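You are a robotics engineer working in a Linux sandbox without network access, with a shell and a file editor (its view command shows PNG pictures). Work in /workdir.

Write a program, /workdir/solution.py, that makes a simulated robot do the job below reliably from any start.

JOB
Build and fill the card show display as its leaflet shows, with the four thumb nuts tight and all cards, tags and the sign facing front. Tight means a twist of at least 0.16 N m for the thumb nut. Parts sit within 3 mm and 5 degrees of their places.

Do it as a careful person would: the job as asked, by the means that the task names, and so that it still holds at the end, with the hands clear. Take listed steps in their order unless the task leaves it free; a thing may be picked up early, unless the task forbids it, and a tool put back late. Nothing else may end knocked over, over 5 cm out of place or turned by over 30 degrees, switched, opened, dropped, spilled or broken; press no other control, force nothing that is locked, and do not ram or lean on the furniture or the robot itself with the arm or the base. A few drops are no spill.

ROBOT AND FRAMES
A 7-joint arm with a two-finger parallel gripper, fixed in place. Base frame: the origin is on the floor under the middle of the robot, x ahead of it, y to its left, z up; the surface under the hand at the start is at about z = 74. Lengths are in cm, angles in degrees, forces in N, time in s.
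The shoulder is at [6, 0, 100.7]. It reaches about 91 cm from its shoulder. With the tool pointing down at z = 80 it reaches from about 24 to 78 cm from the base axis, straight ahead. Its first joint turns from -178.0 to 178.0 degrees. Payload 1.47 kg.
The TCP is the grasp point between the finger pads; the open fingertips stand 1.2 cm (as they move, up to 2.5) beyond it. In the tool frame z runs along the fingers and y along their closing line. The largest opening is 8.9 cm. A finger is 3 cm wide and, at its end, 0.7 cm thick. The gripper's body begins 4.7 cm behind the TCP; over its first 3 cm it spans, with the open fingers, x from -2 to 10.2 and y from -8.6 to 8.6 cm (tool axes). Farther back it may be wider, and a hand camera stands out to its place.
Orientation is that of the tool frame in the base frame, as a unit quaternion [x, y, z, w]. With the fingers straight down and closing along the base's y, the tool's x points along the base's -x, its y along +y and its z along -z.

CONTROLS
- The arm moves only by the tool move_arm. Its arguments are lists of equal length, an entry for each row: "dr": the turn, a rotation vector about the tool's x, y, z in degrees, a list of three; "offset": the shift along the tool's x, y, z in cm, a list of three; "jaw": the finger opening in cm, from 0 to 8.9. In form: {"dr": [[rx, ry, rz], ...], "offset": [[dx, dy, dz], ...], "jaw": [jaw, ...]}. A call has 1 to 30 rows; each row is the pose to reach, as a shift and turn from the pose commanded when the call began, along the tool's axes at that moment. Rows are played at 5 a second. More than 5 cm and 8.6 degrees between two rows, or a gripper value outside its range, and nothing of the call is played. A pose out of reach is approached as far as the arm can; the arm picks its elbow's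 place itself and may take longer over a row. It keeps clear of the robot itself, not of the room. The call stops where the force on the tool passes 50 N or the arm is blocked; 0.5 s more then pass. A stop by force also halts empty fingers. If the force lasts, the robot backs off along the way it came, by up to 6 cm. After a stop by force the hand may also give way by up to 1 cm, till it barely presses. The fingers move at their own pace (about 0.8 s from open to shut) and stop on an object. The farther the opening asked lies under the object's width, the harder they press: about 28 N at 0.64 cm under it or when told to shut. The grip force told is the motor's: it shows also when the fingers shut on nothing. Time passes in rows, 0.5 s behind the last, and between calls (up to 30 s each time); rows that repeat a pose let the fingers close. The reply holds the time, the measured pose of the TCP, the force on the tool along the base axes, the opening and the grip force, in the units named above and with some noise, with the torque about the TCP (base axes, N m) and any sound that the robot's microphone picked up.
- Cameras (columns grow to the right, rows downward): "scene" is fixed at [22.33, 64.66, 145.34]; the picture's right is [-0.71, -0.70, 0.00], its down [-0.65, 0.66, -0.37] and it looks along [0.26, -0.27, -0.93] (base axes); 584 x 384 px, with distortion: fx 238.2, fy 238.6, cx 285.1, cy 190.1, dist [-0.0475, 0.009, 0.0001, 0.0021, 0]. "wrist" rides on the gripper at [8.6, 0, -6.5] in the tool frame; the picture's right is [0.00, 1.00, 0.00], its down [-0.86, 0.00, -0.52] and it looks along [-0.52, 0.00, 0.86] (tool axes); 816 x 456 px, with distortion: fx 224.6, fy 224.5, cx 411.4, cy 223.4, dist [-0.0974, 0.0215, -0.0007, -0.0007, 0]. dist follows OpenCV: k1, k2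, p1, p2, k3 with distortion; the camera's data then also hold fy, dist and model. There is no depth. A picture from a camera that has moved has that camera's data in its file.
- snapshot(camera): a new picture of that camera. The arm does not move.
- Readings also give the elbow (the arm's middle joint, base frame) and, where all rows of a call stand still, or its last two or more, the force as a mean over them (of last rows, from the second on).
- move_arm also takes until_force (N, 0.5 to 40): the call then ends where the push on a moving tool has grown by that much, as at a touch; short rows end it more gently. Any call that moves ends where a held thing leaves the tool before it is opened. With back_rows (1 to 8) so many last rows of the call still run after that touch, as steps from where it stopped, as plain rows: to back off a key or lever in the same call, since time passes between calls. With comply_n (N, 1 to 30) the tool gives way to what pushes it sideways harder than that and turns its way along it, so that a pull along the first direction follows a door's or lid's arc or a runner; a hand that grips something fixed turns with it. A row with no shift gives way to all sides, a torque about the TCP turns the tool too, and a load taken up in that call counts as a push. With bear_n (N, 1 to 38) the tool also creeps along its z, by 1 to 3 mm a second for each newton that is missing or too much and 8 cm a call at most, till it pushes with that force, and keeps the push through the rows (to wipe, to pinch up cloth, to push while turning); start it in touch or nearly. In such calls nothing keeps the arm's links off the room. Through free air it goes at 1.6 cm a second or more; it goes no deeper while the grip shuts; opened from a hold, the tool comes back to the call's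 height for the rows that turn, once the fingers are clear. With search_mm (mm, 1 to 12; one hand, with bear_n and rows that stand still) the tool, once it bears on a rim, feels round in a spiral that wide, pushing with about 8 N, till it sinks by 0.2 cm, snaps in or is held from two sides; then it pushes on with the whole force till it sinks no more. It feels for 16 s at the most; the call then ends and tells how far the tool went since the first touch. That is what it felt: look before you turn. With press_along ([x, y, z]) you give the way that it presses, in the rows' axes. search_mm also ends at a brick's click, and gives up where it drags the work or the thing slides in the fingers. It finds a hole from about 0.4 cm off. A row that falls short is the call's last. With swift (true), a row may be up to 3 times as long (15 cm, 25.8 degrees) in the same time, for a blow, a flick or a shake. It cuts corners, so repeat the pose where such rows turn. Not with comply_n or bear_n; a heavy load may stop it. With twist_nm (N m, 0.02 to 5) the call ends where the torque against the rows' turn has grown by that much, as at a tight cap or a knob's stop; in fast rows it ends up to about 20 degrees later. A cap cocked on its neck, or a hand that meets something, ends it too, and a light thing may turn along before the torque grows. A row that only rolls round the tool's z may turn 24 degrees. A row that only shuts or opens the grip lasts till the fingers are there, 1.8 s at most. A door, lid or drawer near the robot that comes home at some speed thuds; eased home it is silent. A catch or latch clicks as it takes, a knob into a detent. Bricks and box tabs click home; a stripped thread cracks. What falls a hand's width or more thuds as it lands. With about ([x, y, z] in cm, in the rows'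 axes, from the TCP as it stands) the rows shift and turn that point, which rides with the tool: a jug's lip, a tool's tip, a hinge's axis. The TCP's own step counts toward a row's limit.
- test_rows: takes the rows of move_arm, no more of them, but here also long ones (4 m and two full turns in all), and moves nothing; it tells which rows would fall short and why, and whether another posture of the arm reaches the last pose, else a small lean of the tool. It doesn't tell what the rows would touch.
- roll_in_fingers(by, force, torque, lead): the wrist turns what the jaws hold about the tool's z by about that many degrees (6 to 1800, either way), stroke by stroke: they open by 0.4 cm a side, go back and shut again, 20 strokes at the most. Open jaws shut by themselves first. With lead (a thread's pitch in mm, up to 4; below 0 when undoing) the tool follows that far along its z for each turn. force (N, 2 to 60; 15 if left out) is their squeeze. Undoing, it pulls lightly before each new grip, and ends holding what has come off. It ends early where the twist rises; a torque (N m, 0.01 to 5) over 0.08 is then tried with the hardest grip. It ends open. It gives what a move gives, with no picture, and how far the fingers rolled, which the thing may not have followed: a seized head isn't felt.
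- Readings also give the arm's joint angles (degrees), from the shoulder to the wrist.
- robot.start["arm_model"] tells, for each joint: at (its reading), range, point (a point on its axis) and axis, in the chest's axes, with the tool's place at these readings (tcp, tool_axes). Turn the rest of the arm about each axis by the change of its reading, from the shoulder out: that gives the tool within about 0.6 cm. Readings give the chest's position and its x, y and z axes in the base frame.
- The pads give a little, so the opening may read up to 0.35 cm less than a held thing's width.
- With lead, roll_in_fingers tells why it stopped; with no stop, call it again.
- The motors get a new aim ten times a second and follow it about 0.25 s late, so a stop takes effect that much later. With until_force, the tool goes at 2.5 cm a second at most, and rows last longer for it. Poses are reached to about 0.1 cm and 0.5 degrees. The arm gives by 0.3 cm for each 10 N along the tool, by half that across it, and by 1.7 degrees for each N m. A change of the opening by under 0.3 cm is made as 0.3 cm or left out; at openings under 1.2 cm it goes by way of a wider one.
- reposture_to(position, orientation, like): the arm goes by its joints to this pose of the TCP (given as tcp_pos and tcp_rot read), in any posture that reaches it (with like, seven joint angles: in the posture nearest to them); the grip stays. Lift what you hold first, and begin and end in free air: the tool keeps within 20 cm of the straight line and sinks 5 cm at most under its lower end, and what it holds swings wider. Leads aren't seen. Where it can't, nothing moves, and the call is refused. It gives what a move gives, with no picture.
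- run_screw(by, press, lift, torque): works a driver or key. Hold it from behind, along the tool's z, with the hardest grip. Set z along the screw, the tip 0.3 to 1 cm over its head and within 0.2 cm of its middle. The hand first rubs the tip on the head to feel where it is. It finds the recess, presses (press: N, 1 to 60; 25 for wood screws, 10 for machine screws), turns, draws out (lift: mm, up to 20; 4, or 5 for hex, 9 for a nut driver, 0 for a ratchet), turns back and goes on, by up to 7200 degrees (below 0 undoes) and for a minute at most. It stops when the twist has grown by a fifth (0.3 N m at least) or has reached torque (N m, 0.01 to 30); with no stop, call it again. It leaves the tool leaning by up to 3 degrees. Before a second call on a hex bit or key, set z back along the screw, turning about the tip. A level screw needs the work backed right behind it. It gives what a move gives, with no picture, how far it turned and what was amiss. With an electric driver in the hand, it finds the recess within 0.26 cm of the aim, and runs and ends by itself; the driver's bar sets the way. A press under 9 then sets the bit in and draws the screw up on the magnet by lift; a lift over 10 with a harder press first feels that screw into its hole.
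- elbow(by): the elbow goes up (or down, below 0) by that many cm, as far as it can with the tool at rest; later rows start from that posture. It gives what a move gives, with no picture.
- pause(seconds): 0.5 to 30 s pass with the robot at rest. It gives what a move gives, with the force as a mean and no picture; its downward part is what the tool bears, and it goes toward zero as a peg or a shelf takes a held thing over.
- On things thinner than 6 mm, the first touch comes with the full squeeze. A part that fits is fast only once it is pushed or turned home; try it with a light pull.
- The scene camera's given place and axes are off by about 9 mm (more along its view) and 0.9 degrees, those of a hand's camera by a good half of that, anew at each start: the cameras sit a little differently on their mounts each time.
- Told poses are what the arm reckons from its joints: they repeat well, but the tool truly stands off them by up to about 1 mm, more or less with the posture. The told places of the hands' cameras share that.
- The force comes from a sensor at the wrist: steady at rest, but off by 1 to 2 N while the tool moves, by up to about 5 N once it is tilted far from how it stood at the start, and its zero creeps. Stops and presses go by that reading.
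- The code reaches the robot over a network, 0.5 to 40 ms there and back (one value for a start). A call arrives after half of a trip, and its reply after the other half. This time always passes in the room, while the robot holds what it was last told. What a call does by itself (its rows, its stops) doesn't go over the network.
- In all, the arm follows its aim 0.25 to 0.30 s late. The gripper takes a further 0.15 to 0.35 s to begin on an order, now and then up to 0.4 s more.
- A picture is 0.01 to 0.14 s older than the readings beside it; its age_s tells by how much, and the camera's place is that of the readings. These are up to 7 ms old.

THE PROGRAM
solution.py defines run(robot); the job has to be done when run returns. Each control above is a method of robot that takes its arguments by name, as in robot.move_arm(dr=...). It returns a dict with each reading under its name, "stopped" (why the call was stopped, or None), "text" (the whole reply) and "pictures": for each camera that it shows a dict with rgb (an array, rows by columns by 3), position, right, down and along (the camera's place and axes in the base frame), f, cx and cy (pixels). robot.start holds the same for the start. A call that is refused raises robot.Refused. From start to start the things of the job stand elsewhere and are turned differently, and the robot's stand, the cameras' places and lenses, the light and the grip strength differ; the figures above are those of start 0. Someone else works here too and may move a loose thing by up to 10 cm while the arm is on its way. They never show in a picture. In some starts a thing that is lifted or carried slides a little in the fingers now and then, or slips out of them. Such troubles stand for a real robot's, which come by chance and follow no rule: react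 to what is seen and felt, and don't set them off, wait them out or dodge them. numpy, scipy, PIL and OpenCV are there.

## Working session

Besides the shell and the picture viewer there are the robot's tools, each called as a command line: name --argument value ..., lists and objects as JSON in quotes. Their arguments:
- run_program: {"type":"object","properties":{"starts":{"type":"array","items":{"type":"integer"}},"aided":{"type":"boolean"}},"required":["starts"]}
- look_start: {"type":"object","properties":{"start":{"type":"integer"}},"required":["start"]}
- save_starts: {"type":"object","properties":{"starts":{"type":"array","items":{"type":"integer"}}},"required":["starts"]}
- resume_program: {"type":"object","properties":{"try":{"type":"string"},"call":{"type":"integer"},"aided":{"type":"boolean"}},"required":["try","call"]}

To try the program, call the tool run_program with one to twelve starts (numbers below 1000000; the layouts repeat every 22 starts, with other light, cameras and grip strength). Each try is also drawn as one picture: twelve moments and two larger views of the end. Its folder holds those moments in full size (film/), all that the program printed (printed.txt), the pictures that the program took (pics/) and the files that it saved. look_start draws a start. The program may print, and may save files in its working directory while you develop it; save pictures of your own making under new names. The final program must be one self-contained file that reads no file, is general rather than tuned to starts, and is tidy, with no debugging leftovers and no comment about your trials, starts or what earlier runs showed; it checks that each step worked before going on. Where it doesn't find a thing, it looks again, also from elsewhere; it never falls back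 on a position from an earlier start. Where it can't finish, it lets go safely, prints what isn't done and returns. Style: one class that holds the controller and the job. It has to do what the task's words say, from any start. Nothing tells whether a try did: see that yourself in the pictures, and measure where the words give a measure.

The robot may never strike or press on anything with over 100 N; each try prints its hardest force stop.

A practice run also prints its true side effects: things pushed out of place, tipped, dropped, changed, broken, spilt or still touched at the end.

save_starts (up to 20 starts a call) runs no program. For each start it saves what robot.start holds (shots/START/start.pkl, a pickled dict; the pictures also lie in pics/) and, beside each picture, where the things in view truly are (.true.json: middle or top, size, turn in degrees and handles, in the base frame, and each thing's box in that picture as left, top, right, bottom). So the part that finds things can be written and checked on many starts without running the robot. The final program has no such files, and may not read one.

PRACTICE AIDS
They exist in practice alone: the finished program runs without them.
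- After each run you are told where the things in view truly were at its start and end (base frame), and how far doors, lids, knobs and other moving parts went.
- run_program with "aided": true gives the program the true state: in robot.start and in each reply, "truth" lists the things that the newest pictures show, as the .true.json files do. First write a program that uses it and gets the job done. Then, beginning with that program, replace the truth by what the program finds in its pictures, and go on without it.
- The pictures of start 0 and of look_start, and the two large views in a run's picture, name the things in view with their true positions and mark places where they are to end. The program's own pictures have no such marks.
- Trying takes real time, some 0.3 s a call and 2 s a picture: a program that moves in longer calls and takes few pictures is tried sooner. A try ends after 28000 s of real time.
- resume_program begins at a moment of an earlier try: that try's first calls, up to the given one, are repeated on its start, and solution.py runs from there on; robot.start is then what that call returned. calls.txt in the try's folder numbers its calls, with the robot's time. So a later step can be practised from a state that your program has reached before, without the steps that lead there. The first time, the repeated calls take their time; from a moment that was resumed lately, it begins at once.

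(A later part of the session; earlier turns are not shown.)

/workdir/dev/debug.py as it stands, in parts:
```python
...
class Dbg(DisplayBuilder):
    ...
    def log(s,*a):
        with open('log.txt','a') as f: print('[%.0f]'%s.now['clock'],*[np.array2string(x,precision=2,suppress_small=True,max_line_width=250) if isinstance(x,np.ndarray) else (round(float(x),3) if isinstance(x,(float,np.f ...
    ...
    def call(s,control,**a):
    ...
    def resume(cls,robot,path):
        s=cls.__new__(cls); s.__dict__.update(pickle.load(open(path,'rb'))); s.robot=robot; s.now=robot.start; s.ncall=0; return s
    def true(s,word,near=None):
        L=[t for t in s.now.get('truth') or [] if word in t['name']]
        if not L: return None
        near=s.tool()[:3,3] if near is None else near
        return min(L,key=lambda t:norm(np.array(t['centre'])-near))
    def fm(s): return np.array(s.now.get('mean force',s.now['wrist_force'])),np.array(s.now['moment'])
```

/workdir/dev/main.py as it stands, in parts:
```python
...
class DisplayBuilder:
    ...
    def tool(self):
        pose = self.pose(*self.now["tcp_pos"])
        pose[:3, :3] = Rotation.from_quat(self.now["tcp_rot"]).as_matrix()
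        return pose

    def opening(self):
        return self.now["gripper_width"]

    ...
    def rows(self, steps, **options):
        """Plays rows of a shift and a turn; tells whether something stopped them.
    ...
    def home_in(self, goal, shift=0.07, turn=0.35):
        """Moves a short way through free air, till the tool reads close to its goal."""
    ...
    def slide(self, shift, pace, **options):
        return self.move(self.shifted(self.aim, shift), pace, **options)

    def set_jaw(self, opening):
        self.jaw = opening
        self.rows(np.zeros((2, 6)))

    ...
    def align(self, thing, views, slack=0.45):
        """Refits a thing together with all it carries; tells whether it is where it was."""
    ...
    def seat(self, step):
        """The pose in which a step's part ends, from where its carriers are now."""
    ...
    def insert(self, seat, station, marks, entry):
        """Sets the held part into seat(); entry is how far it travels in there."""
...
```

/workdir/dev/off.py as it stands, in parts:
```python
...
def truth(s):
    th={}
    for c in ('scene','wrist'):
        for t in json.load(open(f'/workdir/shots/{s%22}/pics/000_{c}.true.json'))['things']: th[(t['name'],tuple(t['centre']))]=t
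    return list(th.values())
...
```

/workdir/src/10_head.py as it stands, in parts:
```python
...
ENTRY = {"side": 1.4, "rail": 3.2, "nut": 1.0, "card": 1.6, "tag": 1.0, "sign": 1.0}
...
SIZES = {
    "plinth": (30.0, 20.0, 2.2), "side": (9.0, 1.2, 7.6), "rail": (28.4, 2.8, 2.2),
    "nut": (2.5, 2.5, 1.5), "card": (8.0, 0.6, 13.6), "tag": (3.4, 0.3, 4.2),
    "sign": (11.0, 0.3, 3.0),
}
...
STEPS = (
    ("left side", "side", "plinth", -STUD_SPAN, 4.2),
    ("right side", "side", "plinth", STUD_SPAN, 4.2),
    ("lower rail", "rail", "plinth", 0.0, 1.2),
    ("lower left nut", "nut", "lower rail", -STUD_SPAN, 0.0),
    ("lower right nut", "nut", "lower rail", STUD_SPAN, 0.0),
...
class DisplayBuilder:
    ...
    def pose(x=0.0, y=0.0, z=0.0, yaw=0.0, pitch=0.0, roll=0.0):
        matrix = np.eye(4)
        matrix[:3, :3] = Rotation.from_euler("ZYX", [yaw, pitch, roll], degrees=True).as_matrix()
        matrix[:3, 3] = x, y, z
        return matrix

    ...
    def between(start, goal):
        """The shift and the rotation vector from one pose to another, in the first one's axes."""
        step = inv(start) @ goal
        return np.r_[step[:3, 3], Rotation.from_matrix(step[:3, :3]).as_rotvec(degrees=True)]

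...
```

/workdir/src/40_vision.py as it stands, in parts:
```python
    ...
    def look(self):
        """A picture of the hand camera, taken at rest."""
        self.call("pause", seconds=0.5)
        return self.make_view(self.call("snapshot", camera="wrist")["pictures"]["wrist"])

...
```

```bash
cd /workdir && cat src/50_find*
```

```text
    # ------------------------------------------------------------------ finding things

    def overhead(self, bearing, distance=50.0):
        return self.hand(self.around(bearing, distance, SURVEY_HEIGHT), bearing + 180.0, 25.0)

    def survey(self, shift=0.0):
        """Pictures of the whole table from above."""
        views = []
        for bearing in (25.0, 70.0, -20.0):
            self.travel(self.overhead(bearing + shift, 50.0 - abs(shift) / 3.0))
            views.append(self.look())
        return views

    def best_view(self, thing, views):
        return max(views, key=lambda view: len(self.seen_edges(thing, view)[0])
                   / norm(self.camera(view)[:3, 3] - thing.pose[:3, 3]))

    def stock(self, tray):
        """The parts that stand in a tray's holders."""
        holders = {"kit tray": [("side", SIDE_HOLDERS, 90.0)], "plinth": [], "card tray": [
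            ("card", CARD_HOLDERS, 0.0), ("tag", TAG_HOLDERS, 0.0), ("sign", [SIGN_HOLDER], 0.0)]}
        return [self.new_thing(kind, tray.pose @ self.pose(x, y, TRAY_TOP, yaw))
                for kind, places, yaw in holders[tray.kind] for x, y in places]

    def find_station(self, kind, views):
        """The plinth or a tray in survey pictures, or None."""
        station, found = self.new_thing(kind, np.eye(4)), []
        shape = self.group(station, self.stock(station)).shape

        def weigh(pose):
            thing = self.new_thing(kind, pose)
            thing.shape = shape
            view = self.best_view(thing, views)
            self.settle(thing, [view], 0.9)
            found.append((self.fit(thing, [view], (0.5, 0.5, 0.5, 0.7, 0.7, 2.0)), len(found), thing.pose))

        for pose in self.spots(shape, self.table, views, self.around(30.0, 28.0, 0.0), 72.0,
                               range(0, 360, 4), 0.4, 6):
            if all(norm(pose[:2, 3] - other.pose[:2, 3]) > 20.0 for other in self.things):
                weigh(pose)
                weigh(pose @ self.pose(yaw=180.0))
        if found and kind == "card tray":
            likeliest = max(found)[2]
            for slots in (-2, -1, 1, 2):
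                weigh(likeliest @ self.pose(y=4.6 * slots))
        self.log("station", kind, np.sort([f[0] for f in found])[::-1][:5])
        if not found or max(found)[0] < (0.7 if kind == "plinth" else 0.5):
            return None
        return self.new_thing(kind, self.level(max(found)[2], self.table))

    def level(self, pose, height):
        return self.pose(*pose[:2, 3], height, self.yaw_of(pose))

    def find_leaflet(self, views):
        """The leaflet leans back behind the work; it matters as an obstacle."""
        trays = [self.named[kind].pose for kind in ("card tray", "kit tray")]
        middle, row = (trays[0][:3, 3] + trays[1][:3, 3]) / 2, trays[1][:3, 3] - trays[0][:3, 3]
        foot = self.pose(*middle, np.degrees(np.arctan2(row[1], row[0]))) @ self.pose(y=17.0)
        leaflet = self.new_thing("leaflet", foot @ self.pose(roll=-LEAFLET_LEAN))
        self.sweep(leaflet, views, (24.0, 14.0, 0, 0, 0, 24.0), (49, 29, 1, 1, 1, 17), foot, 2.5)
        foot = self.level(leaflet.pose, self.table)
        self.sweep(leaflet, views, (1.5, 1.5, 0, 0, 0, 3.0), (11, 11, 1, 1, 1, 7), foot)
        support = self.fit(leaflet, views, (1.0, 1.0, 0.3, 3.0, 0.3, 2.0), foot)
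        self.log("leaflet", support, self.between(self.pose(*middle, self.yaw_of(trays[1])), leaflet.pose))
        return leaflet

    def vantage(self, point, distance, turn=0.0, tilt=20.0):
        """A free tool pose whose camera looks at point; with turn 0 it faces the robot."""
        tool = self.hand(point, self.bearing(self.pose(*point)) + 180.0 + turn, tilt)
        camera = tool @ self.mount
        tool = self.within_reach(self.shifted(tool, point - distance * camera[:3, 2] - camera[:3, 3]))
        while self.distance(tool) < 26.0:
            tool = self.shifted(tool, 0.05 * (tool[:3, 3] - self.shoulder) * [1.0, 1.0, 0.0])
        while tool[2, 3] < SURVEY_HEIGHT and self.clearance([tool], self.jaw, self.load())[0] < 3.0:
            tool = self.within_reach(self.shifted(tool, Z))
        return tool

    def view_of(self, point, distance, turn=0.0, tilt=20.0):
        self.travel(self.vantage(point, distance, turn, tilt))
        return self.look()

    def calibrate(self):
        """Finds how the camera sits on its mount, from views of the plinth from all sides."""
        plinth = self.named["plinth"]
        for _ in range(3):
            views = []
            for turn, tilt, distance in ((-125.0, 15.0, 24.0), (-45.0, 0.0, 21.0), (45.0, 32.0, 27.0),
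                                         (125.0, 10.0, 22.0)):
                views.append(self.view_of(plinth.pose[:3, 3], distance, turn, tilt))
            self.mount_error = np.eye(4)
            self.settle(plinth, views[-1:], 1.5)
            plinth.pose = self.level(plinth.pose, self.table)
            self.fit(plinth, views, (1.0, 1.0, 0.05, 0.1, 0.1, 2.0), radii=(12.0, 8.0, 5.0, 3.0, 2.0, 1.5, 1.5),
                     calibrate=True)
            supports = [self.support(plinth, [view]) for view in views]
            self.log("calibrate", np.array(supports), self.between(np.eye(4), self.mount_error), plinth.pose[:3, 3])
            if min(supports) > 0.65:
                self.table = plinth.pose[2, 3]
                for thing in self.standing(plinth):
                    thing.pose = self.shifted(thing.pose, (self.table - TABLE) * Z)
                return
            self.search(plinth)
        raise RuntimeError("the camera can't be calibrated on the plinth")

    def loose_parts(self, kind, views, middle, radius, count):
        """The rails or nuts that lie about middle, best first, with their support."""
        shape, found = self.shapes[kind], []
        turns, cell = (range(0, 180, 3), 0.3) if kind == "rail" else ([0.0], 0.15)
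        for foot in (self.table + TRAY_TOP, self.table):
            for pose in self.spots(shape, foot, views, middle, radius, turns, cell, 2 * count + 2):
                thing = self.new_thing(kind, pose)
                found.append((self.refit(thing, views, rough=True), len(found), thing))
        parts = []
        self.log("loose", kind, np.sort([f[0] for f in found])[::-1][:12])
        for support, _, thing in sorted(found, reverse=True):
            others = parts + [t for t in self.standing() if t.kind == kind]
            if kind == "nut" and abs(thing.pose[2, 3] - self.ground(thing.pose)) > 0.4:
                continue
            if support > 0.55 and all(norm(thing.pose[:2, 3] - t.pose[:2, 3]) > 2.2 for t in others):
                parts.append(thing)
        return parts[:count]

    def ground(self, pose):
        """The height of the tray or the table under a pose."""
        for kind in ("kit tray", "card tray"):
            if (np.abs(self.between(self.named[kind].pose, pose)[:2]) < (12.0, 15.0)).all():
                return self.table + TRAY_TOP
        return self.table

    def refit(self, thing, views, rough=False):
        """Fits a standing thing anew; a loose rail may lie askew on the tray's rim."""
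        if thing.kind == "rail" and thing.carrier is None:
            top = thing.pose @ self.pose(z=2.2)
            if rough:
                self.sweep(thing, views, (0.6, 0.6, 0.6, 0, 3.0, 2.0), (5, 7, 5, 1, 5, 5), top)
                self.sweep(thing, views, (0, 0.2, 0.2, 15.0, 0, 0), (1, 5, 5, 11, 1, 1), thing.pose @ self.pose(z=2.2))
            return self.fit(thing, views, (0.4, 0.4, 0.3, 5.0, 1.5, 2.0) if rough else (0.3, 0.3, 0.1, 1.0, 0.3, 1.0),
                            radii=(3.0, 2.5, 1.5, 1.5))
        return self.settle(thing, views, 0.6 if rough else 0.3, 0.0 if thing.kind == "nut" else 2.0)

    def colour(self, thing, views):
        """The colour along a card's or a tag's top and upper rim."""
        length, thickness, height = SIZES[thing.kind]
        points = self.carry(thing.pose, np.array([(x * length, y * thickness, height - drop)
                                                  for x in np.linspace(-0.4, 0.4, 9)
                                                  for y, drop in ((0.0, 0.0), (-0.5, 0.2))]))
        return np.median(np.vstack([self.sample(view.image, self.project(view, points[None]))[0]
                                    for view in views]), axis=0)

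    def take_stock(self, kind):
        """Looks at a tray from close by."""
        tray = self.named[kind]
        views = [self.view_of(tray.pose[:3, 3] + 3.0 * Z, 31.0, turn, 10.0) for turn in (-65.0, 65.0)]
        self.align(tray, views, 1.2)
        return views

    def align(self, thing, views, slack=0.45):
        """Refits a thing together with all it carries; tells whether it is where it was."""
        whole = self.group(thing, self.carried(thing))
        self.settle(whole, views, slack, 2.0)
        support = self.fit(whole, views, (0.2, 0.2, 0.15, 0.15, 0.15, 1.0), radii=(1.5, 1.5))
        self.log("  align", thing.name, support, self.between(thing.pose, whole.pose))
        if support > 0.45:
            self.relocate(thing, whole.pose)
        return support > 0.45

    def explore(self):
        """Finds the plinth, the trays and every part."""
        self.unwind(25.0)
        for shift in (0.0, 20.0, -20.0):
            views = self.survey(shift)
            for kind in ("plinth", "card tray", "kit tray"):
                station = None if kind in self.named else self.find_station(kind, views)
                if station:
                    self.add_thing(station, kind)
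            if len(self.named) == 3:
                break
        else:
            raise RuntimeError("the plinth and the two trays weren't all found")
        for kind in ("card tray", "kit tray"):
            for part in self.stock(self.named[kind]):
                self.add_thing(part).carrier = self.named[kind]
        self.add_thing(self.find_leaflet(views))
        self.calibrate()
        self.name_by_colour(self.take_stock("card tray"))
        views = self.take_stock("kit tray")
        for kind, count in (("rail", 2), ("nut", 4)):
            for part in self.loose_parts(kind, views, self.named["kit tray"].pose[:3, 3], 24.0, count):
                self.add_thing(part)
                self.log(kind, self.support(part, views), self.between(self.named["kit tray"].pose, part.pose), part.pose[:3, 3])
```

```bash
cd /workdir && cat src/60_hand*; cat dev/build.sh dev/debug.py dev/r1.py dev/ed.py dev/lg.sh dev/cl.sh dev/off.py
```

```text
    # ------------------------------------------------------------------ grasps

    def grasps(self, kind):
        """Ways to hold a part: a cost, the tool's pose in the part's frame, the opening before."""
        length, thickness, height = SIZES[kind]
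        tip, ways = self.fingertip(thickness), []
        if kind == "nut":
            ways = [(0.0, self.hand((0.0, 0.0, 0.25 + tip), heading)) for heading in range(0, 360, 15)]
        for heading, sign in ((0.0, 1.0), (180.0, -1.0)) * (kind != "nut"):
            if kind == "side":
                ways += [(abs(lean) / 5.0, self.hand((2.7, 0.0, 5.9), heading, sign * lean) @ self.pose(z=1.5 - tip))
                         for lean in (0, 10, -10, 20, -20)]
            elif kind == "rail":
                ways += [(abs(x) + 4.0 * (z > 1.0), self.hand((x, 0.0, z + tip), heading))
                         for x in (0.0, 1.5, -1.5, 3.0, -3.0) for z in (0.45, 1.4)]
            elif kind == "card":
                for lean in (0, 10, -10, 20, -20, 30, -30, 45, -45, 60, -60, 75, -75):
                    pads = self.hand((2.5 * np.sin(np.radians(lean)), 0.0, height - 1.6 - abs(lean) / 75.0),
                                     heading, sign * lean)
                    if sign * lean <= 10:
                        ways.append((abs(lean) / 6.0, pads @ self.pose(z=1.5 - tip)))
            else:
                for lean in (0, 10, -10, 20, -20, 30, -30):
                    low = GRIP_HEIGHT[kind] + 1.5 * abs(np.sin(np.radians(lean)))
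                    ways.append((abs(lean) / 4.0, self.hand((0.0, 0.0, low), heading, sign * lean)
                                 @ self.pose(z=-tip)))
        return [(cost + extra, grasp, max(1.8, thickness + spare))
                for cost, grasp in ways for extra, spare in ((0.0, 1.6), (2.0, 0.8))]

    def strain(self, tool, part, opening):
        """How awkward it is to take or leave a part at a tool pose; infinite if it can't be."""
        stretch = max(self.stretch(self.shifted(tool, 2.5 * Z)), self.stretch(tool @ self.pose(z=-4.0)))
        if stretch > ARM_SPAN - 0.3:
            return np.inf
        shut = self.clearance([tool], SIZES[part.kind][1], but=[part])[0]
        gaps = self.clearance([tool, self.shifted(tool, 0.9 * Z)], opening, but=[part])
        angles = self.posture(tool)
        if min(shut, gaps[0]) < 0.1 or angles is None:
            return np.inf
        return (6.0 * max(0.0, 1.0 - gaps[1]) + max(0.0, abs(angles[6]) - 145.0) / 15.0
                + abs(angles[6]) / 200.0 + 0.7 * max(0.0, stretch - ARM_SPAN + 3.0))

    def best_grasp(self, part, seats, start=None):
        """The cheapest grasp that takes a part to one of seats: cost, grasp and opening."""
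        start = part.pose if start is None else start
        best = np.inf, None, None
        for cost, grasp, opening in sorted(self.grasps(part.kind), key=lambda way: way[0]):
            if cost < best[0]:
                cost += self.strain(start @ grasp, part, opening)
            if cost < best[0] and seats:
                cost += min(self.strain(seat @ grasp, part, self.release_opening(part)) for seat in seats)
            if cost < best[0]:
                best = cost, grasp, opening
        return best

    @staticmethod
    def release_opening(part):
        return max(1.8, SIZES[part.kind][1] + 1.0)

    # ------------------------------------------------------------------ seats

    def stud(self, side, level):
        x, z = STUDS[level == "upper"]
        return self.carry(self.named[side + " side"].pose, np.array([x, 0.0, z]))

    def seat(self, step):
        """The pose in which a step's part ends, from where its carriers are now."""
        name, kind, carrier, x, y = step
        base = self.named[carrier].pose
        if kind == "side":
            return base @ self.pose(x, y, PLINTH_TOP - ENTRY[kind], 90.0)
        if kind == "rail":
            left, right = (self.stud(side, name.split()[0]) for side in ("left", "right"))
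            return self.pose(*(left + right) / 2, np.degrees(np.arctan2(*(right - left)[1::-1])))
        if kind == "nut":
            level, side, _ = name.split()
            return self.pose(*self.stud(side, level) + SIZES["rail"][2] * Z)
        return base @ self.pose(x, y, PLINTH_TOP - ENTRY[kind])

    def twins(self, kind, pose):
        """The poses that are as good as this one."""
        count = {"rail": 2, "nut": 24}.get(kind, 1)
        return [pose @ self.pose(yaw=360.0 * i / count) for i in range(count)]

    # ------------------------------------------------------------------ taking and setting down

    def update(self, thing, views, rough=False):
        """Refits a standing thing, with all it carries; tells whether it is where it was."""
        before = thing.pose
        support = self.refit(thing, views, rough)
        after, thing.pose = thing.pose, before
        self.log("  update", thing.name or thing.kind, support, self.between(before, after))
        if support < 0.5:
            return False
        self.relocate(thing, after)
        return True

    def watch(self, view):
        """Refits the held part in the fingers."""
        part, before = self.held, self.grip
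        part.pose = view.tool @ self.grip
        support = self.fit(part, [view], (0.1, 0.03, 0.1, 0.1, 0.3, 0.1), view.tool)
        self.log("  watch", support, self.between(np.eye(4), inv(view.tool) @ part.pose @ inv(before)))

    def pick(self, part, seats):
        _, grasp, opening = self.best_grasp(part, seats)
        if grasp is None:
            raise RuntimeError("it can't be grasped where it is")
        self.log("pick", part.name, grasp[:3, 3], np.degrees(np.arcsin(-grasp[0, 2])), opening)
        back = self.pose(z=-(SIZES[part.kind][2] + 3.2 * (part.kind == "side") - grasp[2, 3] + 5.5))
        self.jaw = opening
        self.travel(self.within_reach(part.pose @ grasp @ back))
        view = self.look()
        if part.carrier is not None:
            self.align(part.carrier, [view])
            ghost = self.new_thing(part.kind, part.pose); ghost.members = [part]
            self.log("  own", self.fit(ghost, [view], (0.1, 0.05, 0.01, 0.1, 0.05, 0.1)), self.between(part.pose, ghost.pose))
        elif not self.update(part, [view], rough=True):
            raise RuntimeError("it isn't where it was")
        goal = part.pose @ grasp
        self.travel(goal @ self.pose(z=-(SIZES[part.kind][2] - grasp[2, 3] + 3.3)))
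        if self.move(goal, 0.5, until_force=8.0):
            raise RuntimeError("the fingers met something")
        self.home_in(goal)
        self.set_jaw(0.0)
        self.log("  gripped", self.opening(), np.array(self.now["wrist_force"]), self.between(goal, self.tool()))
        if abs(self.opening() - SIZES[part.kind][1] + 0.1) > 0.35:
            raise RuntimeError("the fingers missed it")
        grip = inv(self.tool()) @ part.pose
        slip = self.between(np.eye(4), grip @ grasp) * [1.0, 0.0, 1.0, 0.0, 1.0, 0.0]
        self.held, self.grip, part.carrier = part, self.twists(slip) @ inv(grasp), None
        self.slide((HOLDER_DEPTH.get(part.kind, 0.5) + 0.8) * Z, 0.3)
        self.log("  lifted", self.opening(), np.array(self.now["wrist_force"]))

    def insert(self, seat, station, marks, entry):
        """Sets the held part into seat(); entry is how far it travels in there."""
        part, opening = self.held, self.release_opening(self.held)
        twin = min(self.twins(part.kind, np.eye(4)),
                   key=lambda twin: self.strain(seat() @ twin @ inv(self.grip), part, opening))

        def above(height, x=0.0, y=0.0):
            return seat() @ self.pose(x, y, height) @ twin @ inv(self.grip)

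        def height():
            return self.between(seat(), self.tool() @ self.grip)[2]

        self.travel(self.within_reach(above(entry + 8.0)))
        view = self.look()
        self.watch(view)
        self.align(station, [view])
        self.travel(above(entry + 1.2))
        for _ in range(3):
            view = self.look()
            self.watch(view)
            for mark in marks:
                self.update(mark, [view])
            miss = self.between(view.tool @ self.grip, above(entry + 1.2) @ self.grip)
            self.log("  miss", miss)
            if norm(miss[:2]) < 0.2 and norm(miss[3:]) < 0.8:
                break
            self.home_in(above(entry + 1.2))
        for x, y in TAPS:
            self.home_in(above(entry + 0.35, x, y))
            self.log("  over", (x, y), self.between(seat() @ twin, self.tool() @ self.grip), np.array(self.now["moment"]))
            stopped = self.slide(-(entry + 1.0) * Z, 0.12, until_force=4.0)
            self.log("  down", stopped, self.between(seat() @ twin, self.tool() @ self.grip), np.array(self.now["wrist_force"]), np.array(self.now["moment"]), self.now["stopped"][:30] if stopped else "")
            if height() < 0.6 * entry or part.kind == "nut":
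                break
        else:
            raise RuntimeError("it doesn't go into its seat")
        if part.kind == "nut" and height() > 0.7:
            self.rows(np.zeros((3, 6)), bear_n=8.0, search_mm=4.0)
            self.log("  search", self.between(seat() @ twin, self.tool() @ self.grip), self.now["text"].split("\n")[-1])
        if part.kind == "nut":
            for _ in range(4):
                reply = self.call("roll_in_fingers", by=1800.0, force=15.0, torque=0.24, lead=1.0)
                self.log("  roll", reply["text"].split("]]")[-1].split("\n"), height())
                if reply["stopped"]:
                    break
        part.pose = seat()
        self.held = None
        self.set_jaw(opening)
        self.move(self.within_reach(self.aim @ self.pose(z=-7.0 if part.kind == "side" else -4.0)), 1.0)

    def place(self, step):
        name, kind, carrier = step[:3]
        part, plinth = self.held, self.named["plinth"]
        marks = [self.named[carrier]]
        self.insert(lambda: self.seat(step), plinth, marks, ENTRY[kind])
        self.named[name], part.name, part.carrier = part, name, self.named[carrier]
        self.update(part, [self.look()])

    def park(self, card, seats):
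        """Moves a card that can only be reached aslant to a nearer slot of its rack."""
        tray = self.named["card tray"]
        slots = [self.pose(x, y, TRAY_TOP) for x, y in CARD_HOLDERS]
        free = [slot for slot in slots
                if all(norm((tray.pose @ slot - t.pose)[:3, 3]) > 2.0 for t in self.standing())]
        slot = min(free, key=lambda slot: self.best_grasp(card, [tray.pose @ slot])[0]
                   + self.best_grasp(card, seats, tray.pose @ slot)[0])
        self.pick(card, [tray.pose @ slot])
        self.insert(lambda: tray.pose @ slot, tray, [tray], HOLDER_DEPTH["card"])
        card.carrier = tray

    def name_by_colour(self, views):
        for kind in ("card", "tag"):
            parts = [t for t in self.things if t.kind == kind]
            names = [name for name in COLOURS if name.endswith(kind)]
            seen, known = np.array([self.colour(p, views) for p in parts]), np.array([COLOURS[n] for n in names])
            seen, known = (np.log(c + 20.0) - np.log(c + 20.0).mean(1, keepdims=True) for c in (seen, known))
            for i, j in zip(*linear_sum_assignment(norm(seen[:, None] - known[None], axis=2))):
                parts[i].name = names[j]
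            self.log("colours", [p.name for p in parts])

    def do(self, step):
        name, kind = step[:2]
        seats = self.twins(kind, self.seat(step))[::3 if kind == "nut" else 1]
        parts = [t for t in self.things if t.kind == kind and t.name in (None, name)]
        part = min(parts, key=lambda t: self.best_grasp(t, seats)[0])
        self.log("STEP", name)
        if kind == "card" and self.best_grasp(part, seats)[1] is None:
            self.park(part, seats)
        self.pick(part, seats)
        self.place(step)

#!/bin/bash
# usage: build.sh [extra dev file]
cd /workdir; cat src/*.py > dev/main.py
if [ -n "$1" ]; then cat dev/main.py dev/debug.py "$@" > solution.py; else grep -v '^ *self\.log(' dev/main.py > solution.py; fi
python3 -c "import ast;ast.parse(open('solution.py').read())"


import pickle, time, os, sys, traceback
class Dbg(DisplayBuilder):
    nview=0
    def log(s,*a):
        with open('log.txt','a') as f: print('[%.0f]'%s.now['clock'],*[np.array2string(x,precision=2,suppress_small=True,max_line_width=250) if isinstance(x,np.ndarray) else (round(float(x),3) if isinstance(x,(float,np.floating)) else x) for x in a],file=f)
    ncall=0
    def call(s,control,**a):
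        try: r=super().call(control,**a)
        except RuntimeError as e:
            with open('rec.pkl','ab') as f: pickle.dump((control,a,str(e)),f)
            raise
        s.ncall+=1
        with open('rec.pkl','ab') as f:
            if s.ncall==1: pickle.dump(dict(s.robot.start),f)
            pickle.dump((control,a,dict(r)),f)
        with open('calls.log','a') as f:
            print(s.ncall,control,sys._getframe(2).f_code.co_name,{k:(v if k not in('dr','offset','jaw') else (len(v),np.round(v[-1],2).tolist())) for k,v in a.items()},'|',' ; '.join(l for l in r['text'].split('\n') if not l.startswith(('chest','elbow','joints allow'))),file=f)
        return r
    def save(s,tag):
        d={k:v for k,v in s.__dict__.items() if k not in('robot','now')}
        pickle.dump(d,open('state_%s.pkl'%tag,'wb')); s.log('SAVED',tag,'call',s.ncall)
    @classmethod
    def resume(cls,robot,path):
        s=cls.__new__(cls); s.__dict__.update(pickle.load(open(path,'rb'))); s.robot=robot; s.now=robot.start; s.ncall=0; return s
    def true(s,word,near=None):
        L=[t for t in s.now.get('truth') or [] if word in t['name']]
        if not L: return None
        near=s.tool()[:3,3] if near is None else near
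        return min(L,key=lambda t:norm(np.array(t['centre'])-near))
    def fm(s): return np.array(s.now.get('mean force',s.now['wrist_force'])),np.array(s.now['moment'])
def run(robot):
    b=Dbg(robot)
    try:
        b.explore()
        for st in STEPS:
            if st[1]!='nut': b.do(st)
    except Exception: b.log(traceback.format_exc()); print(traceback.format_exc()[-200:])
def sub(p,*pairs):
    p='/workdir/src/'+p if '/' not in p else p
    s=open(p).read()
    for a,b in zip(pairs[::2],pairs[1::2]):
        assert a in s,(p,a)
        s=s.replace(a,b)
    open(p,'w').write(s)
def cut(p,start,end,new):
    p='/workdir/src/'+p if '/' not in p else p
    s=open(p).read(); a=s.index(start); b=s.index(end,a+1) if end else len(s)
    open(p,'w').write(s[:a]+new+s[b:])
#!/bin/bash
# lg.sh run pattern [end pattern]
sed -n "/$2/,/${3:-ZZZZ}/p" /workdir/runs/$1/log.txt | grep -v -e '^ ' | sed -e 's/  */ /g;s/\[ /[/g;s/ \]/]/g;s/stopped in row.*//;s/\([ [-]\)0\./\1./g' | cut -c1-200
#!/bin/bash
# cl.sh run from to
sed -n "$2,$3p" /workdir/runs/$1/calls.log | grep -v -e ' pause ' -e ' snapshot ' | sed -e 's/tcp_rot[^;]*;//' -e 's/joint angles[^;]*//' -e "s/'offset'/o/;s/'dr'/r/;s/'jaw'/j/;s/move_arm //;s/wrist_force/F/;s/moment/M/;s/gripper_width/w/;s/finger_force/ff/;s/tcp_pos/p/;s/clock/t/" | cut -c1-${4:-420}
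import sys,pickle,json,time; sys.path.insert(0,'/workdir/dev')
import os; os.system('cat /workdir/src/*.py > /workdir/dev/main.py')
from main import *
np.set_printoptions(precision=2,suppress=True,linewidth=200)
class Fake:
    class Refused(Exception): pass
    def __init__(s,st): s.start=st
MOUNT=np.eye(4); MOUNT[:3,:3]=np.array([[0,1,0],[-.856,0,-.517],[-.517,0,.856]]).T; MOUNT[:3,3]=[8.625,0,-6.455]
def mk(s): return DisplayBuilder(Fake(pickle.load(open(f'/workdir/shots/{s%22}/start.pkl','rb'))))
def vw(b,path):
    v=b.make_view(pickle.load(open(path,'rb'))['pictures']['wrist']); v.tool=v.told@inv(MOUNT); return v
def truth(s):
    th={}
    for c in ('scene','wrist'):
        for t in json.load(open(f'/workdir/shots/{s%22}/pics/000_{c}.true.json'))['things']: th[(t['name'],tuple(t['centre']))]=t
    return list(th.values())
def draw(b,view,things,size=(800,450),crop=None):
    U=[];G=[]
    for t in things:
        P,uv,n,br=b.seen_edges(t,view)
        if len(P):
            o,c=b.nearest_edges(view,uv,n,br,1.5); U.append(uv); G.append((abs(o)<.8)&(c>view.faint))
    U=np.vstack(U+[np.zeros((0,2))]);G=np.hstack(G+[[]])
    lo,hi=(np.maximum(U.min(0)-12,0),np.minimum(U.max(0)+12,[816,456])) if len(U) and crop is None else (np.array([0,0]),np.array([816,456])) if crop in (None,'all') else (np.array(crop[:2]),np.array(crop[2:]))
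    k=min(size[0]/(hi[0]-lo[0]),size[1]/(hi[1]-lo[1]))
    im=cv2.warpAffine(np.clip(view.image[...,::-1],0,255).astype(np.uint8),np.array([[k,0,-k*lo[0]],[0,k,-k*lo[1]]],float),size,flags=cv2.INTER_CUBIC)
    for a,g in zip(U,G): cv2.circle(im,tuple(np.round((a-lo)*k).astype(int)),1,(0,255,0) if g else (0,0,255),-1)
    return im
def sheet(ims,cols=2,name='a'):
    ims=list(ims)
    while len(ims)%cols: ims.append(ims[0]*0)
    cv2.imwrite(f'/workdir/view/{name}.png',np.vstack([np.hstack(ims[i:i+cols]) for i in range(0,len(ims),cols)]))

DisplayBuilder.log=lambda s,*a: print(*[np.round(x,2) if isinstance(x,(np.ndarray,float)) else x for x in a])
def records(run):
    R=[]
    with open(f'/workdir/runs/{run}/rec.pkl','rb') as f:
        while True:
            try: R.append(pickle.load(f))
            except EOFError: return R
def load(run):
    """builder and views (by call number)"""
    R=records(run); b=DisplayBuilder(Fake(R[0])); V={}
    for i,(c,a,r) in enumerate(R[1:],1):
        if isinstance(r,str): continue
        if 'tcp_pos' in r: b.now=r
        if c=='snapshot' and 'wrist' in r['pictures']: V[i]=b.make_view(r['pictures']['wrist']); V[i].truth=r.get('truth')
    return b,V
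def raw(v,size=(800,447)): return cv2.resize(np.clip(v.image[...,::-1],0,255).astype(np.uint8),size)
def tr(run,name,lo=0,hi=9999):
    last=None
    for i,x in enumerate(records(run)[1:],1):
        r=x[2]
        if lo<=i<=hi and not isinstance(r,str) and r.get('truth'):
            t=[(t['centre'],t['yaw'],t['tilt']) for t in r['truth'] if name in t['name']]
            if t!=last: print(i,x[0],r.get('clock'),r.get('tcp_pos'),t)
            last=t
```

```bash
cd /workdir && cat dev/x1.py; python3 - <<'E'
import sys; sys.path.insert(0,'dev')
from off import *
for t in truth(0): print({k:v for k,v in t.items() if k not in('box',)})
E
ls runs/012_start0 runs/011_start0; cat dev/plan.py
```

```text
def run(robot):
    b=Dbg(robot)
    try:
        b.explore(); b.save('explored')
        x=round(b.named['plinth'].pose[0,3])
        name={40:'white tag',46:'left side',44:'sign'}.get(x,'blue card')
        step=[s for s in STEPS if s[0]==name][0]; kind=step[1]; word={'tag':'white','side':'side','sign':'sign','card':'blue'}[kind]
        part=[t for t in b.things if t.kind==kind and t.name in (None,name)][0]
        b.pick(part,[b.seat(step)]); entry=ENTRY[kind]; P=b.named['plinth']
        above=lambda h,x=0,y=0: b.seat(step)@b.pose(x,y,h)@inv(b.grip)
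        at=lambda: b.between(b.seat(step),b.tool()@b.grip)
        def rel():
            t=b.true(word); 
            if t: return np.round(b.carry(inv(b.tool()),np.array(t['centre']))-b.carry(b.grip,np.array([0,0,t['size'][2]/2])),1),t['tilt']
        b.travel(b.within_reach(above(entry+8))); b.align(P,[b.look()]); b.travel(above(entry+1.2)); b.save('hover')
        for method in ('comply','search'):
            for x,y in ((0,0),(.12,0),(-.12,0),(0,.1),(.25,0),(-.2,-.15),(.1,.25)):
                b.home_in(above(entry+1.2)); v=b.look(); b.watch(v); b.align(P,[v]); b.home_in(above(entry+.35,x,y))
                b.log(method,(x,y),at(),rel()); t0=b.now['clock']
                if method=='comply':
                    b.slide(-(entry+1.0)*Z,.12,until_force=10.0,comply_n=1.5)
                else:
                    b.slide(-(entry+1.0)*Z,.12,until_force=4.0)
                    if at()[2]>.5*entry:
                        b.log('   rim',at()); b.rows(np.zeros((3,6)),bear_n=8.0,search_mm=4.0)
                b.log('   ->',at(),*b.fm(),rel(),round(b.now['clock']-t0),b.now['text'].split(']]')[-1].strip()[:150])
                b.slide((entry+.4-at()[2])*Z,.2,comply_n=1.5)
    except Exception: b.log(traceback.format_exc()); print(traceback.format_exc()[-200:])
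{'name': 'display plinth', 'centre': [40.2, 39.7, 75.1], 'size': [30.0, 20.0, 2.2], 'yaw': -72.0, 'tilt': 0, 'foot_top_z': [74.0, 76.2]}
{'name': 'slotted rail', 'centre': [68.0, 17.6, 76.0], 'size': [28.4, 2.8, 2.2], 'yaw': 45.0, 'tilt': 0, 'foot_top_z': [74.9, 77.1]}
{'name': 'slotted rail', 'centre': [71.0, 7.6, 75.8], 'size': [28.4, 2.8, 2.2], 'yaw': 27.0, 'tilt': 7, 'foot_top_z': [74.0, 77.7]}
{'name': 'stepped side', 'centre': [58.7, 17.0, 80.3], 'size': [1.2, 9.0, 10.8], 'yaw': -45.0, 'tilt': 0, 'foot_top_z': [74.9, 85.7]}
{'name': 'stepped side', 'centre': [68.6, 26.9, 80.3], 'size': [1.2, 9.0, 10.8], 'yaw': -45.0, 'tilt': 0, 'foot_top_z': [74.9, 85.7]}
{'name': 'red card slab', 'centre': [17.7, 71.1, 81.7], 'size': [8.0, 0.6, 13.6], 'yaw': -45.0, 'tilt': 0, 'foot_top_z': [74.9, 88.5]}
{'name': 'blue card slab', 'centre': [8.0, 61.3, 81.7], 'size': [8.0, 0.6, 13.6], 'yaw': -45.0, 'tilt': 0, 'foot_top_z': [74.9, 88.5]}
{'name': 'yellow card slab', 'centre': [24.3, 77.6, 81.7], 'size': [8.0, 0.6, 13.6], 'yaw': -45.0, 'tilt': 0, 'foot_top_z': [74.9, 88.5]}
{'name': 'green card slab', 'centre': [14.5, 67.8, 81.7], 'size': [8.0, 0.6, 13.6], 'yaw': -45.0, 'tilt': 0, 'foot_top_z': [74.9, 88.5]}
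{'name': 'purple card slab', 'centre': [21.0, 74.3, 81.7], 'size': [8.0, 0.6, 13.6], 'yaw': -45.0, 'tilt': 0, 'foot_top_z': [74.9, 88.5]}
{'name': 'orange card slab', 'centre': [11.2, 64.6, 81.7], 'size': [8.0, 0.6, 13.6], 'yaw': -45.0, 'tilt': 0, 'foot_top_z': [74.9, 88.5]}
{'name': 'white price tag', 'centre': [20.7, 57.1, 77.0], 'size': [3.4, 0.3, 4.2], 'yaw': -45.0, 'tilt': 0, 'foot_top_z': [74.9, 79.1]}
{'name': 'pink price tag', 'centre': [25.0, 61.3, 77.0], 'size': [3.4, 0.3, 4.2], 'yaw': -45.0, 'tilt': 0, 'foot_top_z': [74.9, 79.1]}
{'name': 'teal price tag', 'centre': [16.5, 52.8, 77.0], 'size': [3.4, 0.3, 4.2], 'yaw': -45.0, 'tilt': 0, 'foot_top_z': [74.9, 79.1]}
{'name': 'display sign', 'centre': [30.5, 67.1, 76.4], 'size': [11.0, 0.3, 3.0], 'yaw': -45.0, 'tilt': 0, 'foot_top_z': [74.9, 77.9]}
{'name': 'thumb nut', 'centre': [52.0, 19.4, 75.6], 'size': [2.5, 2.5, 1.5], 'yaw': 135.0, 'tilt': 0, 'foot_top_z': [74.9, 76.4]}
runs/011_start0:
calls.log
calls.txt
film
film.png
log.txt
pics
printed.txt
rec.pkl
solution.py

runs/012_start0:
calls.log
calls.txt
film
film.png
log.txt
pics
printed.txt
rec.pkl
solution.py
state_explored.pkl
state_hover.pkl
from off import *
def world(s):
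    b=mk(s); T=truth(s); g=lambda n:[t for t in T if t['name']==n]
    P=g('display plinth')[0]; b.add_thing(b.new_thing('plinth',b.pose(*P['centre'][:2],74,P['yaw'])),'plinth')
    for n,(x,y) in (('blue card slab',CARD_HOLDERS[0]),('teal price tag',TAG_HOLDERS[0])):
        if g(n): c=g(n)[0]; break
    tr=b.add_thing(b.new_thing('card tray',b.pose(*c['centre'][:2],74,c['yaw'])@b.pose(-x,-y)),'card tray')
    for (k,p),n in zip(b.stock('card tray'),['blue card','orange card','green card','red card','purple card','yellow card','teal tag','white tag','pink tag','sign']):
        b.add_thing(b.new_thing(k,tr.pose@p),n).carrier=tr
    for st in STEPS[:8]:
        b.add_thing(b.new_thing(st[1],b.seat(st)),st[0])
    return b
if __name__=='__main__':
  for s in range(22):
    b=world(s); out=[]; t0=time.time()
    for st in STEPS[8:]:
        part=b.named[st[0]]; seat=b.seat(st)
        c,G,o=b.best_grasp(part,[seat]); tag=''
        if G is None: c,G,o=b.best_grasp(part,[]); tag='P'
        out.append('%s:%s'%(st[0][:3],'NONE' if G is None else '%s%d/%.0f'%(tag,round(np.degrees(np.arcsin(-G[0,2]))),c)))
        part.pose=seat
    print(s,*out,'%.1fs'%(time.time()-t0))
```

View /workdir/start0/pics/000_scene.png

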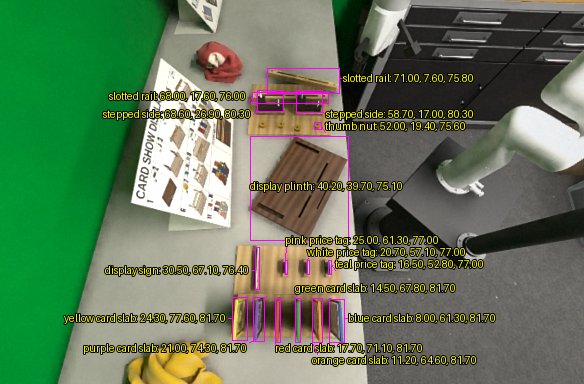

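```bash
cd /workdir && cat > dev/x2.py <<'E'
def run(robot):
    x=None
    for r,name in (('0','white tag'),('9','blue card'),('8','sign'),('2','left side')):
        b=Dbg.resume(robot,'/workdir/runs/012_start%s/state_hover.pkl'%r)
        if norm(b.aim[:3,3]-robot.start['tcp_pos'])<.5: break
    try:
        step=[s for s in STEPS if s[0]==name][0]; kind=step[1]; word={'tag':'white','side':'side','sign':'sign','card':'blue'}[kind]
        entry=ENTRY[kind]; P=b.named['plinth']; t=SIZES[kind][1]
        above=lambda h,x=0,y=0: b.seat(step)@b.pose(x,y,h)@inv(b.grip)
        at=lambda: b.between(b.seat(step),b.tool()@b.grip)
        def tilt():
            b.call('pause',seconds=0.5); b.call('snapshot',camera='wrist'); q=b.true(word); return q and q['tilt']
        b.align(P,[b.look()]); b.home_in(above(entry+.35))
        b.slide(-(entry+1.0)*Z,.12,until_force=4.0); b.log('first',at(),*b.fm())
        for rep in range(3):
          for var in ('plain','guide','relax','relax+guide','lift+guide'):
            b.slide(-(max(at()[2],0)+.6)*Z,.12,until_force=6.0,comply_n=2.0)
            f0=b.fm(); a0=at()
            if 'relax' in var: b.rows(np.zeros((4,6)),comply_n=1.0)
            if 'lift' in var: b.slide(.15*Z,.1)
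            b.call('pause',seconds=0.5); f1=b.fm(); a1=at(); t0=tilt(); t1=w=None
            if 'guide' in var: b.set_jaw(t+.3); w=b.opening(); t1=tilt()
            b.set_jaw(1.8); t2=tilt()
            b.log(var,'tilts',t0,t1,t2,'w',w,a1,*f1)
            b.home_in(above(0.1)); b.set_jaw(0.0); b.slide(.4*Z,.12)
    except Exception: b.log(traceback.format_exc()); print(traceback.format_exc()[-200:])
E
dev/build.sh dev/x2.py
```

```text
(no output)
```

resume_program --try "012_start0" --call 49 --aided true

```text
start 0: the program ran to its end; ended at 300 s after 192 calls; force stops 0; side effects: show tag0 is still touched; picture: runs/013_start0/film.png
truly, at the start (base frame, cm): display plinth middle [40.2, 39.7, 75.1], turned -72.0 degrees; slotted rail middle [68.0, 17.6, 76.0], turned 45.0 degrees; slotted rail middle [71.0, 7.6, 75.8], turned 27.0 degrees; stepped side middle [58.7, 17.0, 80.3], turned -45.0 degrees; stepped side middle [68.6, 26.9, 80.3], turned -45.0 degrees; red card slab middle [17.7, 71.1, 81.7], turned -45.0 degrees; blue card slab middle [8.0, 61.3, 81.7], turned -45.0 degrees; yellow card slab middle [24.3, 77.6, 81.7], turned -45.0 degrees; green card slab middle [14.5, 67.8, 81.7], turned -45.0 degrees; purple card slab middle [21.0, 74.3, 81.7], turned -45.0 degrees; orange card slab middle [11.2, 64.6, 81.7], turned -45.0 degrees; white price tag middle [20.7, 57.1, 77.0], turned -45.0 degrees; pink price tag middle [25.0, 61.3, 77.0], turned -45.0 degrees; teal price tag middle [16.5, 52.8, 77.0], turned -45.0 degrees; display sign middle [30.5, 67.1, 76.4], turned -45.0 degrees; thumb nut middle [52.0, 19.4, 75.6], turned 135.0 degrees
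truly, at the end (base frame, cm): display plinth middle [40.1, 39.7, 75.1], turned -72.0 degrees; slotted rail middle [68.0, 17.6, 76.0], turned 45.0 degrees; slotted rail middle [71.0, 7.6, 75.8], turned 27.0 degrees; stepped side middle [58.7, 17.0, 80.3], turned -45.0 degrees; stepped side middle [68.6, 26.9, 80.3], turned -45.0 degrees; red card slab middle [17.7, 71.1, 81.7], turned -45.0 degrees; blue card slab middle [8.0, 61.3, 81.7], turned -45.0 degrees; yellow card slab middle [24.3, 77.6, 81.7], turned -45.0 degrees; green card slab middle [14.5, 67.8, 81.7], turned -45.0 degrees; purple card slab middle [21.0, 74.3, 81.7], turned -45.0 degrees; orange card slab middle [11.2, 64.6, 81.7], turned -45.0 degrees; white price tag middle [35.8, 38.4, 77.7], turned -72.0 degrees; pink price tag middle [25.0, 61.3, 77.0], turned -45.0 degrees; teal price tag middle [16.5, 52.8, 77.0], turned -45.0 degrees; display sign middle [30.5, 67.1, 76.4], turned -45.0 degrees; thumb nut middle [56.1, 25.4, 75.6], turned 50.0 degrees
```

resume_program --try "012_start9" --call 50 --aided true

```text
start 9: the program ran to its end; ended at 303 s after 198 calls; force stops 0; side effects: show blue is still touched; picture: runs/014_start9/film.png
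truly, at the start (base frame, cm): display plinth middle [33.3, 32.5, 75.1], turned -57.0 degrees; slotted rail middle [61.3, 8.0, 76.0], turned 50.0 degrees; slotted rail middle [65.6, 4.4, 76.0], turned 50.0 degrees; stepped side middle [52.1, 6.6, 80.3], turned -40.0 degrees; stepped side middle [61.0, 17.3, 80.3], turned -40.0 degrees; red card slab middle [9.5, 62.5, 81.7], turned -45.0 degrees; blue card slab middle [-0.2, 52.7, 81.7], turned -45.0 degrees; yellow card slab middle [15.9, 69.1, 81.7], turned -45.0 degrees; green card slab middle [6.2, 59.3, 81.7], turned -45.0 degrees; purple card slab middle [12.7, 65.8, 81.7], turned -45.0 degrees; orange card slab middle [3.0, 56.0, 81.7], turned -45.0 degrees; white price tag middle [12.5, 48.6, 77.0], turned -45.0 degrees; pink price tag middle [16.8, 52.8, 77.0], turned -45.0 degrees; teal price tag middle [8.3, 44.3, 77.0], turned -45.0 degrees; display sign middle [22.2, 58.7, 76.4], turned -45.0 degrees; thumb nut middle [46.6, 9.7, 75.6], turned 164.0 degrees
truly, at the end (base frame, cm): display plinth middle [33.2, 32.5, 75.1], turned -57.0 degrees; slotted rail middle [61.3, 8.0, 76.0], turned 50.0 degrees; slotted rail middle [65.6, 4.4, 76.0], turned 50.0 degrees; stepped side middle [52.1, 6.6, 80.3], turned -40.0 degrees; stepped side middle [61.0, 17.3, 80.3], turned -40.0 degrees; red card slab middle [9.5, 62.5, 81.7], turned -45.0 degrees; blue card slab middle [33.0, 24.6, 81.8], turned -58.0 degrees; yellow card slab middle [15.9, 69.1, 81.7], turned -45.0 degrees; green card slab middle [6.2, 59.3, 81.7], turned -45.0 degrees; purple card slab middle [12.7, 65.8, 81.7], turned -45.0 degrees; orange card slab middle [3.0, 56.0, 81.7], turned -45.0 degrees; white price tag middle [12.5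, 48.6, 77.0], turned -45.0 degrees; pink price tag middle [16.7, 52.8, 77.0], turned -45.0 degrees; teal price tag middle [8.3, 44.3, 77.0], turned -45.0 degrees; display sign middle [22.2, 58.7, 76.4], turned -45.0 degrees; thumb nut middle [46.6, 9.7, 75.6], turned 164.0 degrees
```

```bash
cd /workdir && dev/lg.sh 013_start0 first; dev/lg.sh 014_start9 first
```

```text
bash: dev/lg.sh: Permission denied
bash: dev/lg.sh: Permission denied
```

```bash
cd /workdir && chmod +x dev/*.sh; ls -la dev/*.sh; dev/lg.sh 013_start0 first; dev/lg.sh 014_start9 first
```

```text
-rwxr-xr-x 1 agent agent 278 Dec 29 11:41 dev/build.sh
-rwxr-xr-x 1 agent agent 335 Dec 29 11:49 dev/cl.sh
-rwxr-xr-x 1 agent agent 214 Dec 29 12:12 dev/lg.sh
[109] first [-. .03 -.07 .14 -.03 .23] [.7 .1 .6] [.03 .05 .]
[115] plain tilts 0 None 0 w None [-.04 .07 -.07 -.02 -. .22] [.54 -.07 .49] [. .13 .]
[129] guide tilts 0 0 1 w .61 [-.01 .04 .13 -.02 -. -.35] [.15 -.15 .54] [.06 .03 -.01]
[140] relax tilts 0 None 0 w None [-.01 .08 .13 -.02 -. -.35] [.17 .29 -.04] [-.01 .01 .]
[154] relax+guide tilts 0 2 3 w .55 [.04 .05 .1 -.02 -. .06] [.33 .68 -.04] [-.1 .03 .]
[166] lift+guide tilts 0 0 0 w .61 [.04 .08 .2 -.02 -. .06] [.03 .9 .] [-.12 .01 .]
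[179] plain tilts 0 None 0 w None [-. .04 .12 .04 -.09 .07] [. .02 .38] [-.01 . -.01]
[190] guide tilts 0 1 1 w .64 [-.03 .09 .1 .04 -.09 .07] [-.05 .47 .23] [-.06 -.01 -.01]
[202] relax tilts 0 None 3 w None [.02 .05 .11 .04 -.09 .07] [.14 .68 .3] [-.15 .02 .]
[215] relax+guide tilts 0 0 0 w .61 [.01 .06 .13 .04 -.09 .07] [-.21 .56 .07] [-.08 -.02 .]
[228] lift+guide tilts 0 0 0 w .61 [.03 .1 .19 .04 -.09 .07] [-.02 .76 .2] [-.1 -.02 .]
[239] plain tilts 0 None 4 w None [-. .04 .08 .04 -.09 .07] [-.24 .53 -.03] [-.09 -.02 -.01]
[251] guide tilts 0 0 0 w .61 [-.02 .08 .08 .04 -.09 .07] [-.17 .33 .01] [-.02 -.01 .]
[263] relax tilts 0 None 0 w None [.03 .07 .06 .04 -.09 .07] [.14 .67 -.25] [-.11 .02 .]
[280] relax+guide tilts 0 0 1 w .55 [.05 -.02 .06 .04 -.09 .07] [.02 .84 -.48] [-.1 . .]
[293] lift+guide tilts 0 2 2 w .61 [.06 .01 .17 .04 -.09 .07] [.13 .34 -.48] [-.08 . .]
[113] first [-.05 -.04 1.48 -.1 .13 .06] [.4 .1 -.4] [.02 -.02 .02]
[119] plain tilts 0 None 0 w None [-.06 -.04 1.47 -.25 .17 .06] [.02 -.34 .04] [.01 .03 .05]
[131] guide tilts 0 0 0 w .82 [-.08 -.03 .07 -.41 .22 .42] [-.1 .08 -.37] [-.07 . .04]
[143] relax tilts 0 None 0 w None [-.03 -.04 .06 .01 -.07 .27] [.19 -.25 -.51] [-.03 .07 .04]
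[160] relax+guide tilts 0 0 0 w .82 [. -.07 .07 -.4 -.04 .42] [-.18 -.14 -.76] [-.05 .05 .01]
[174] lift+guide tilts 0 0 0 w .82 [-.03 -.01 .14 -.2 .07 .26] [.13 -.22 -1.23] [-.05 .1 .05]
[184] plain tilts 0 None 2 w None [-.03 -.08 .11 -.46 .06 .26] [-.02 .12 -.19] [-.07 .04 .02]
[196] guide tilts 0 0 0 w .82 [-.08 -.08 .09 -.15 .23 .16] [-.26 -.18 -.35] [-.03 .03 .05]
[207] relax tilts 0 None 0 w None [-.06 -.09 .08 -.25 .17 .16] [.07 -.21 -.46] [-.06 .1 .03]
[220] relax+guide tilts 0 0 0 w .82 [-.07 -.09 .07 -.36 .12 .26] [-.39 -.07 -.4] [-.09 .03 .01]
[237] lift+guide tilts 0 0 2 w .82 [.01 -.07 .17 -.36 .12 .32] [-.35 -.31 -.73] [. .01 .01]
[248] plain tilts 0 None 0 w None [.03 -.03 .06 -.19 -.18 .32] [-.49 -.75 -.61] [.02 .05 .02]
[260] guide tilts 1 0 0 w .82 [-.02 -.07 .05 -.56 .01 .26] [-.46 -.34 -.49] [.01 . .02]
[274] relax tilts 0 None 2 w None [-.01 -.06 .06 -.2 .07 .06] [.17 -.56 -.18] [.03 .08 .04]
[287] relax+guide tilts 0 0 0 w .82 [-.02 -.1 .07 -.3 .02 .16] [-.25 -.75 -.16] [.01 .04 .02]
[299] lift+guide tilts 0 0 0 w .82 [-.04 -.09 .12 -.46 .06 .16] [-.07 -.38 -1.06] [.02 .05 .02]
```

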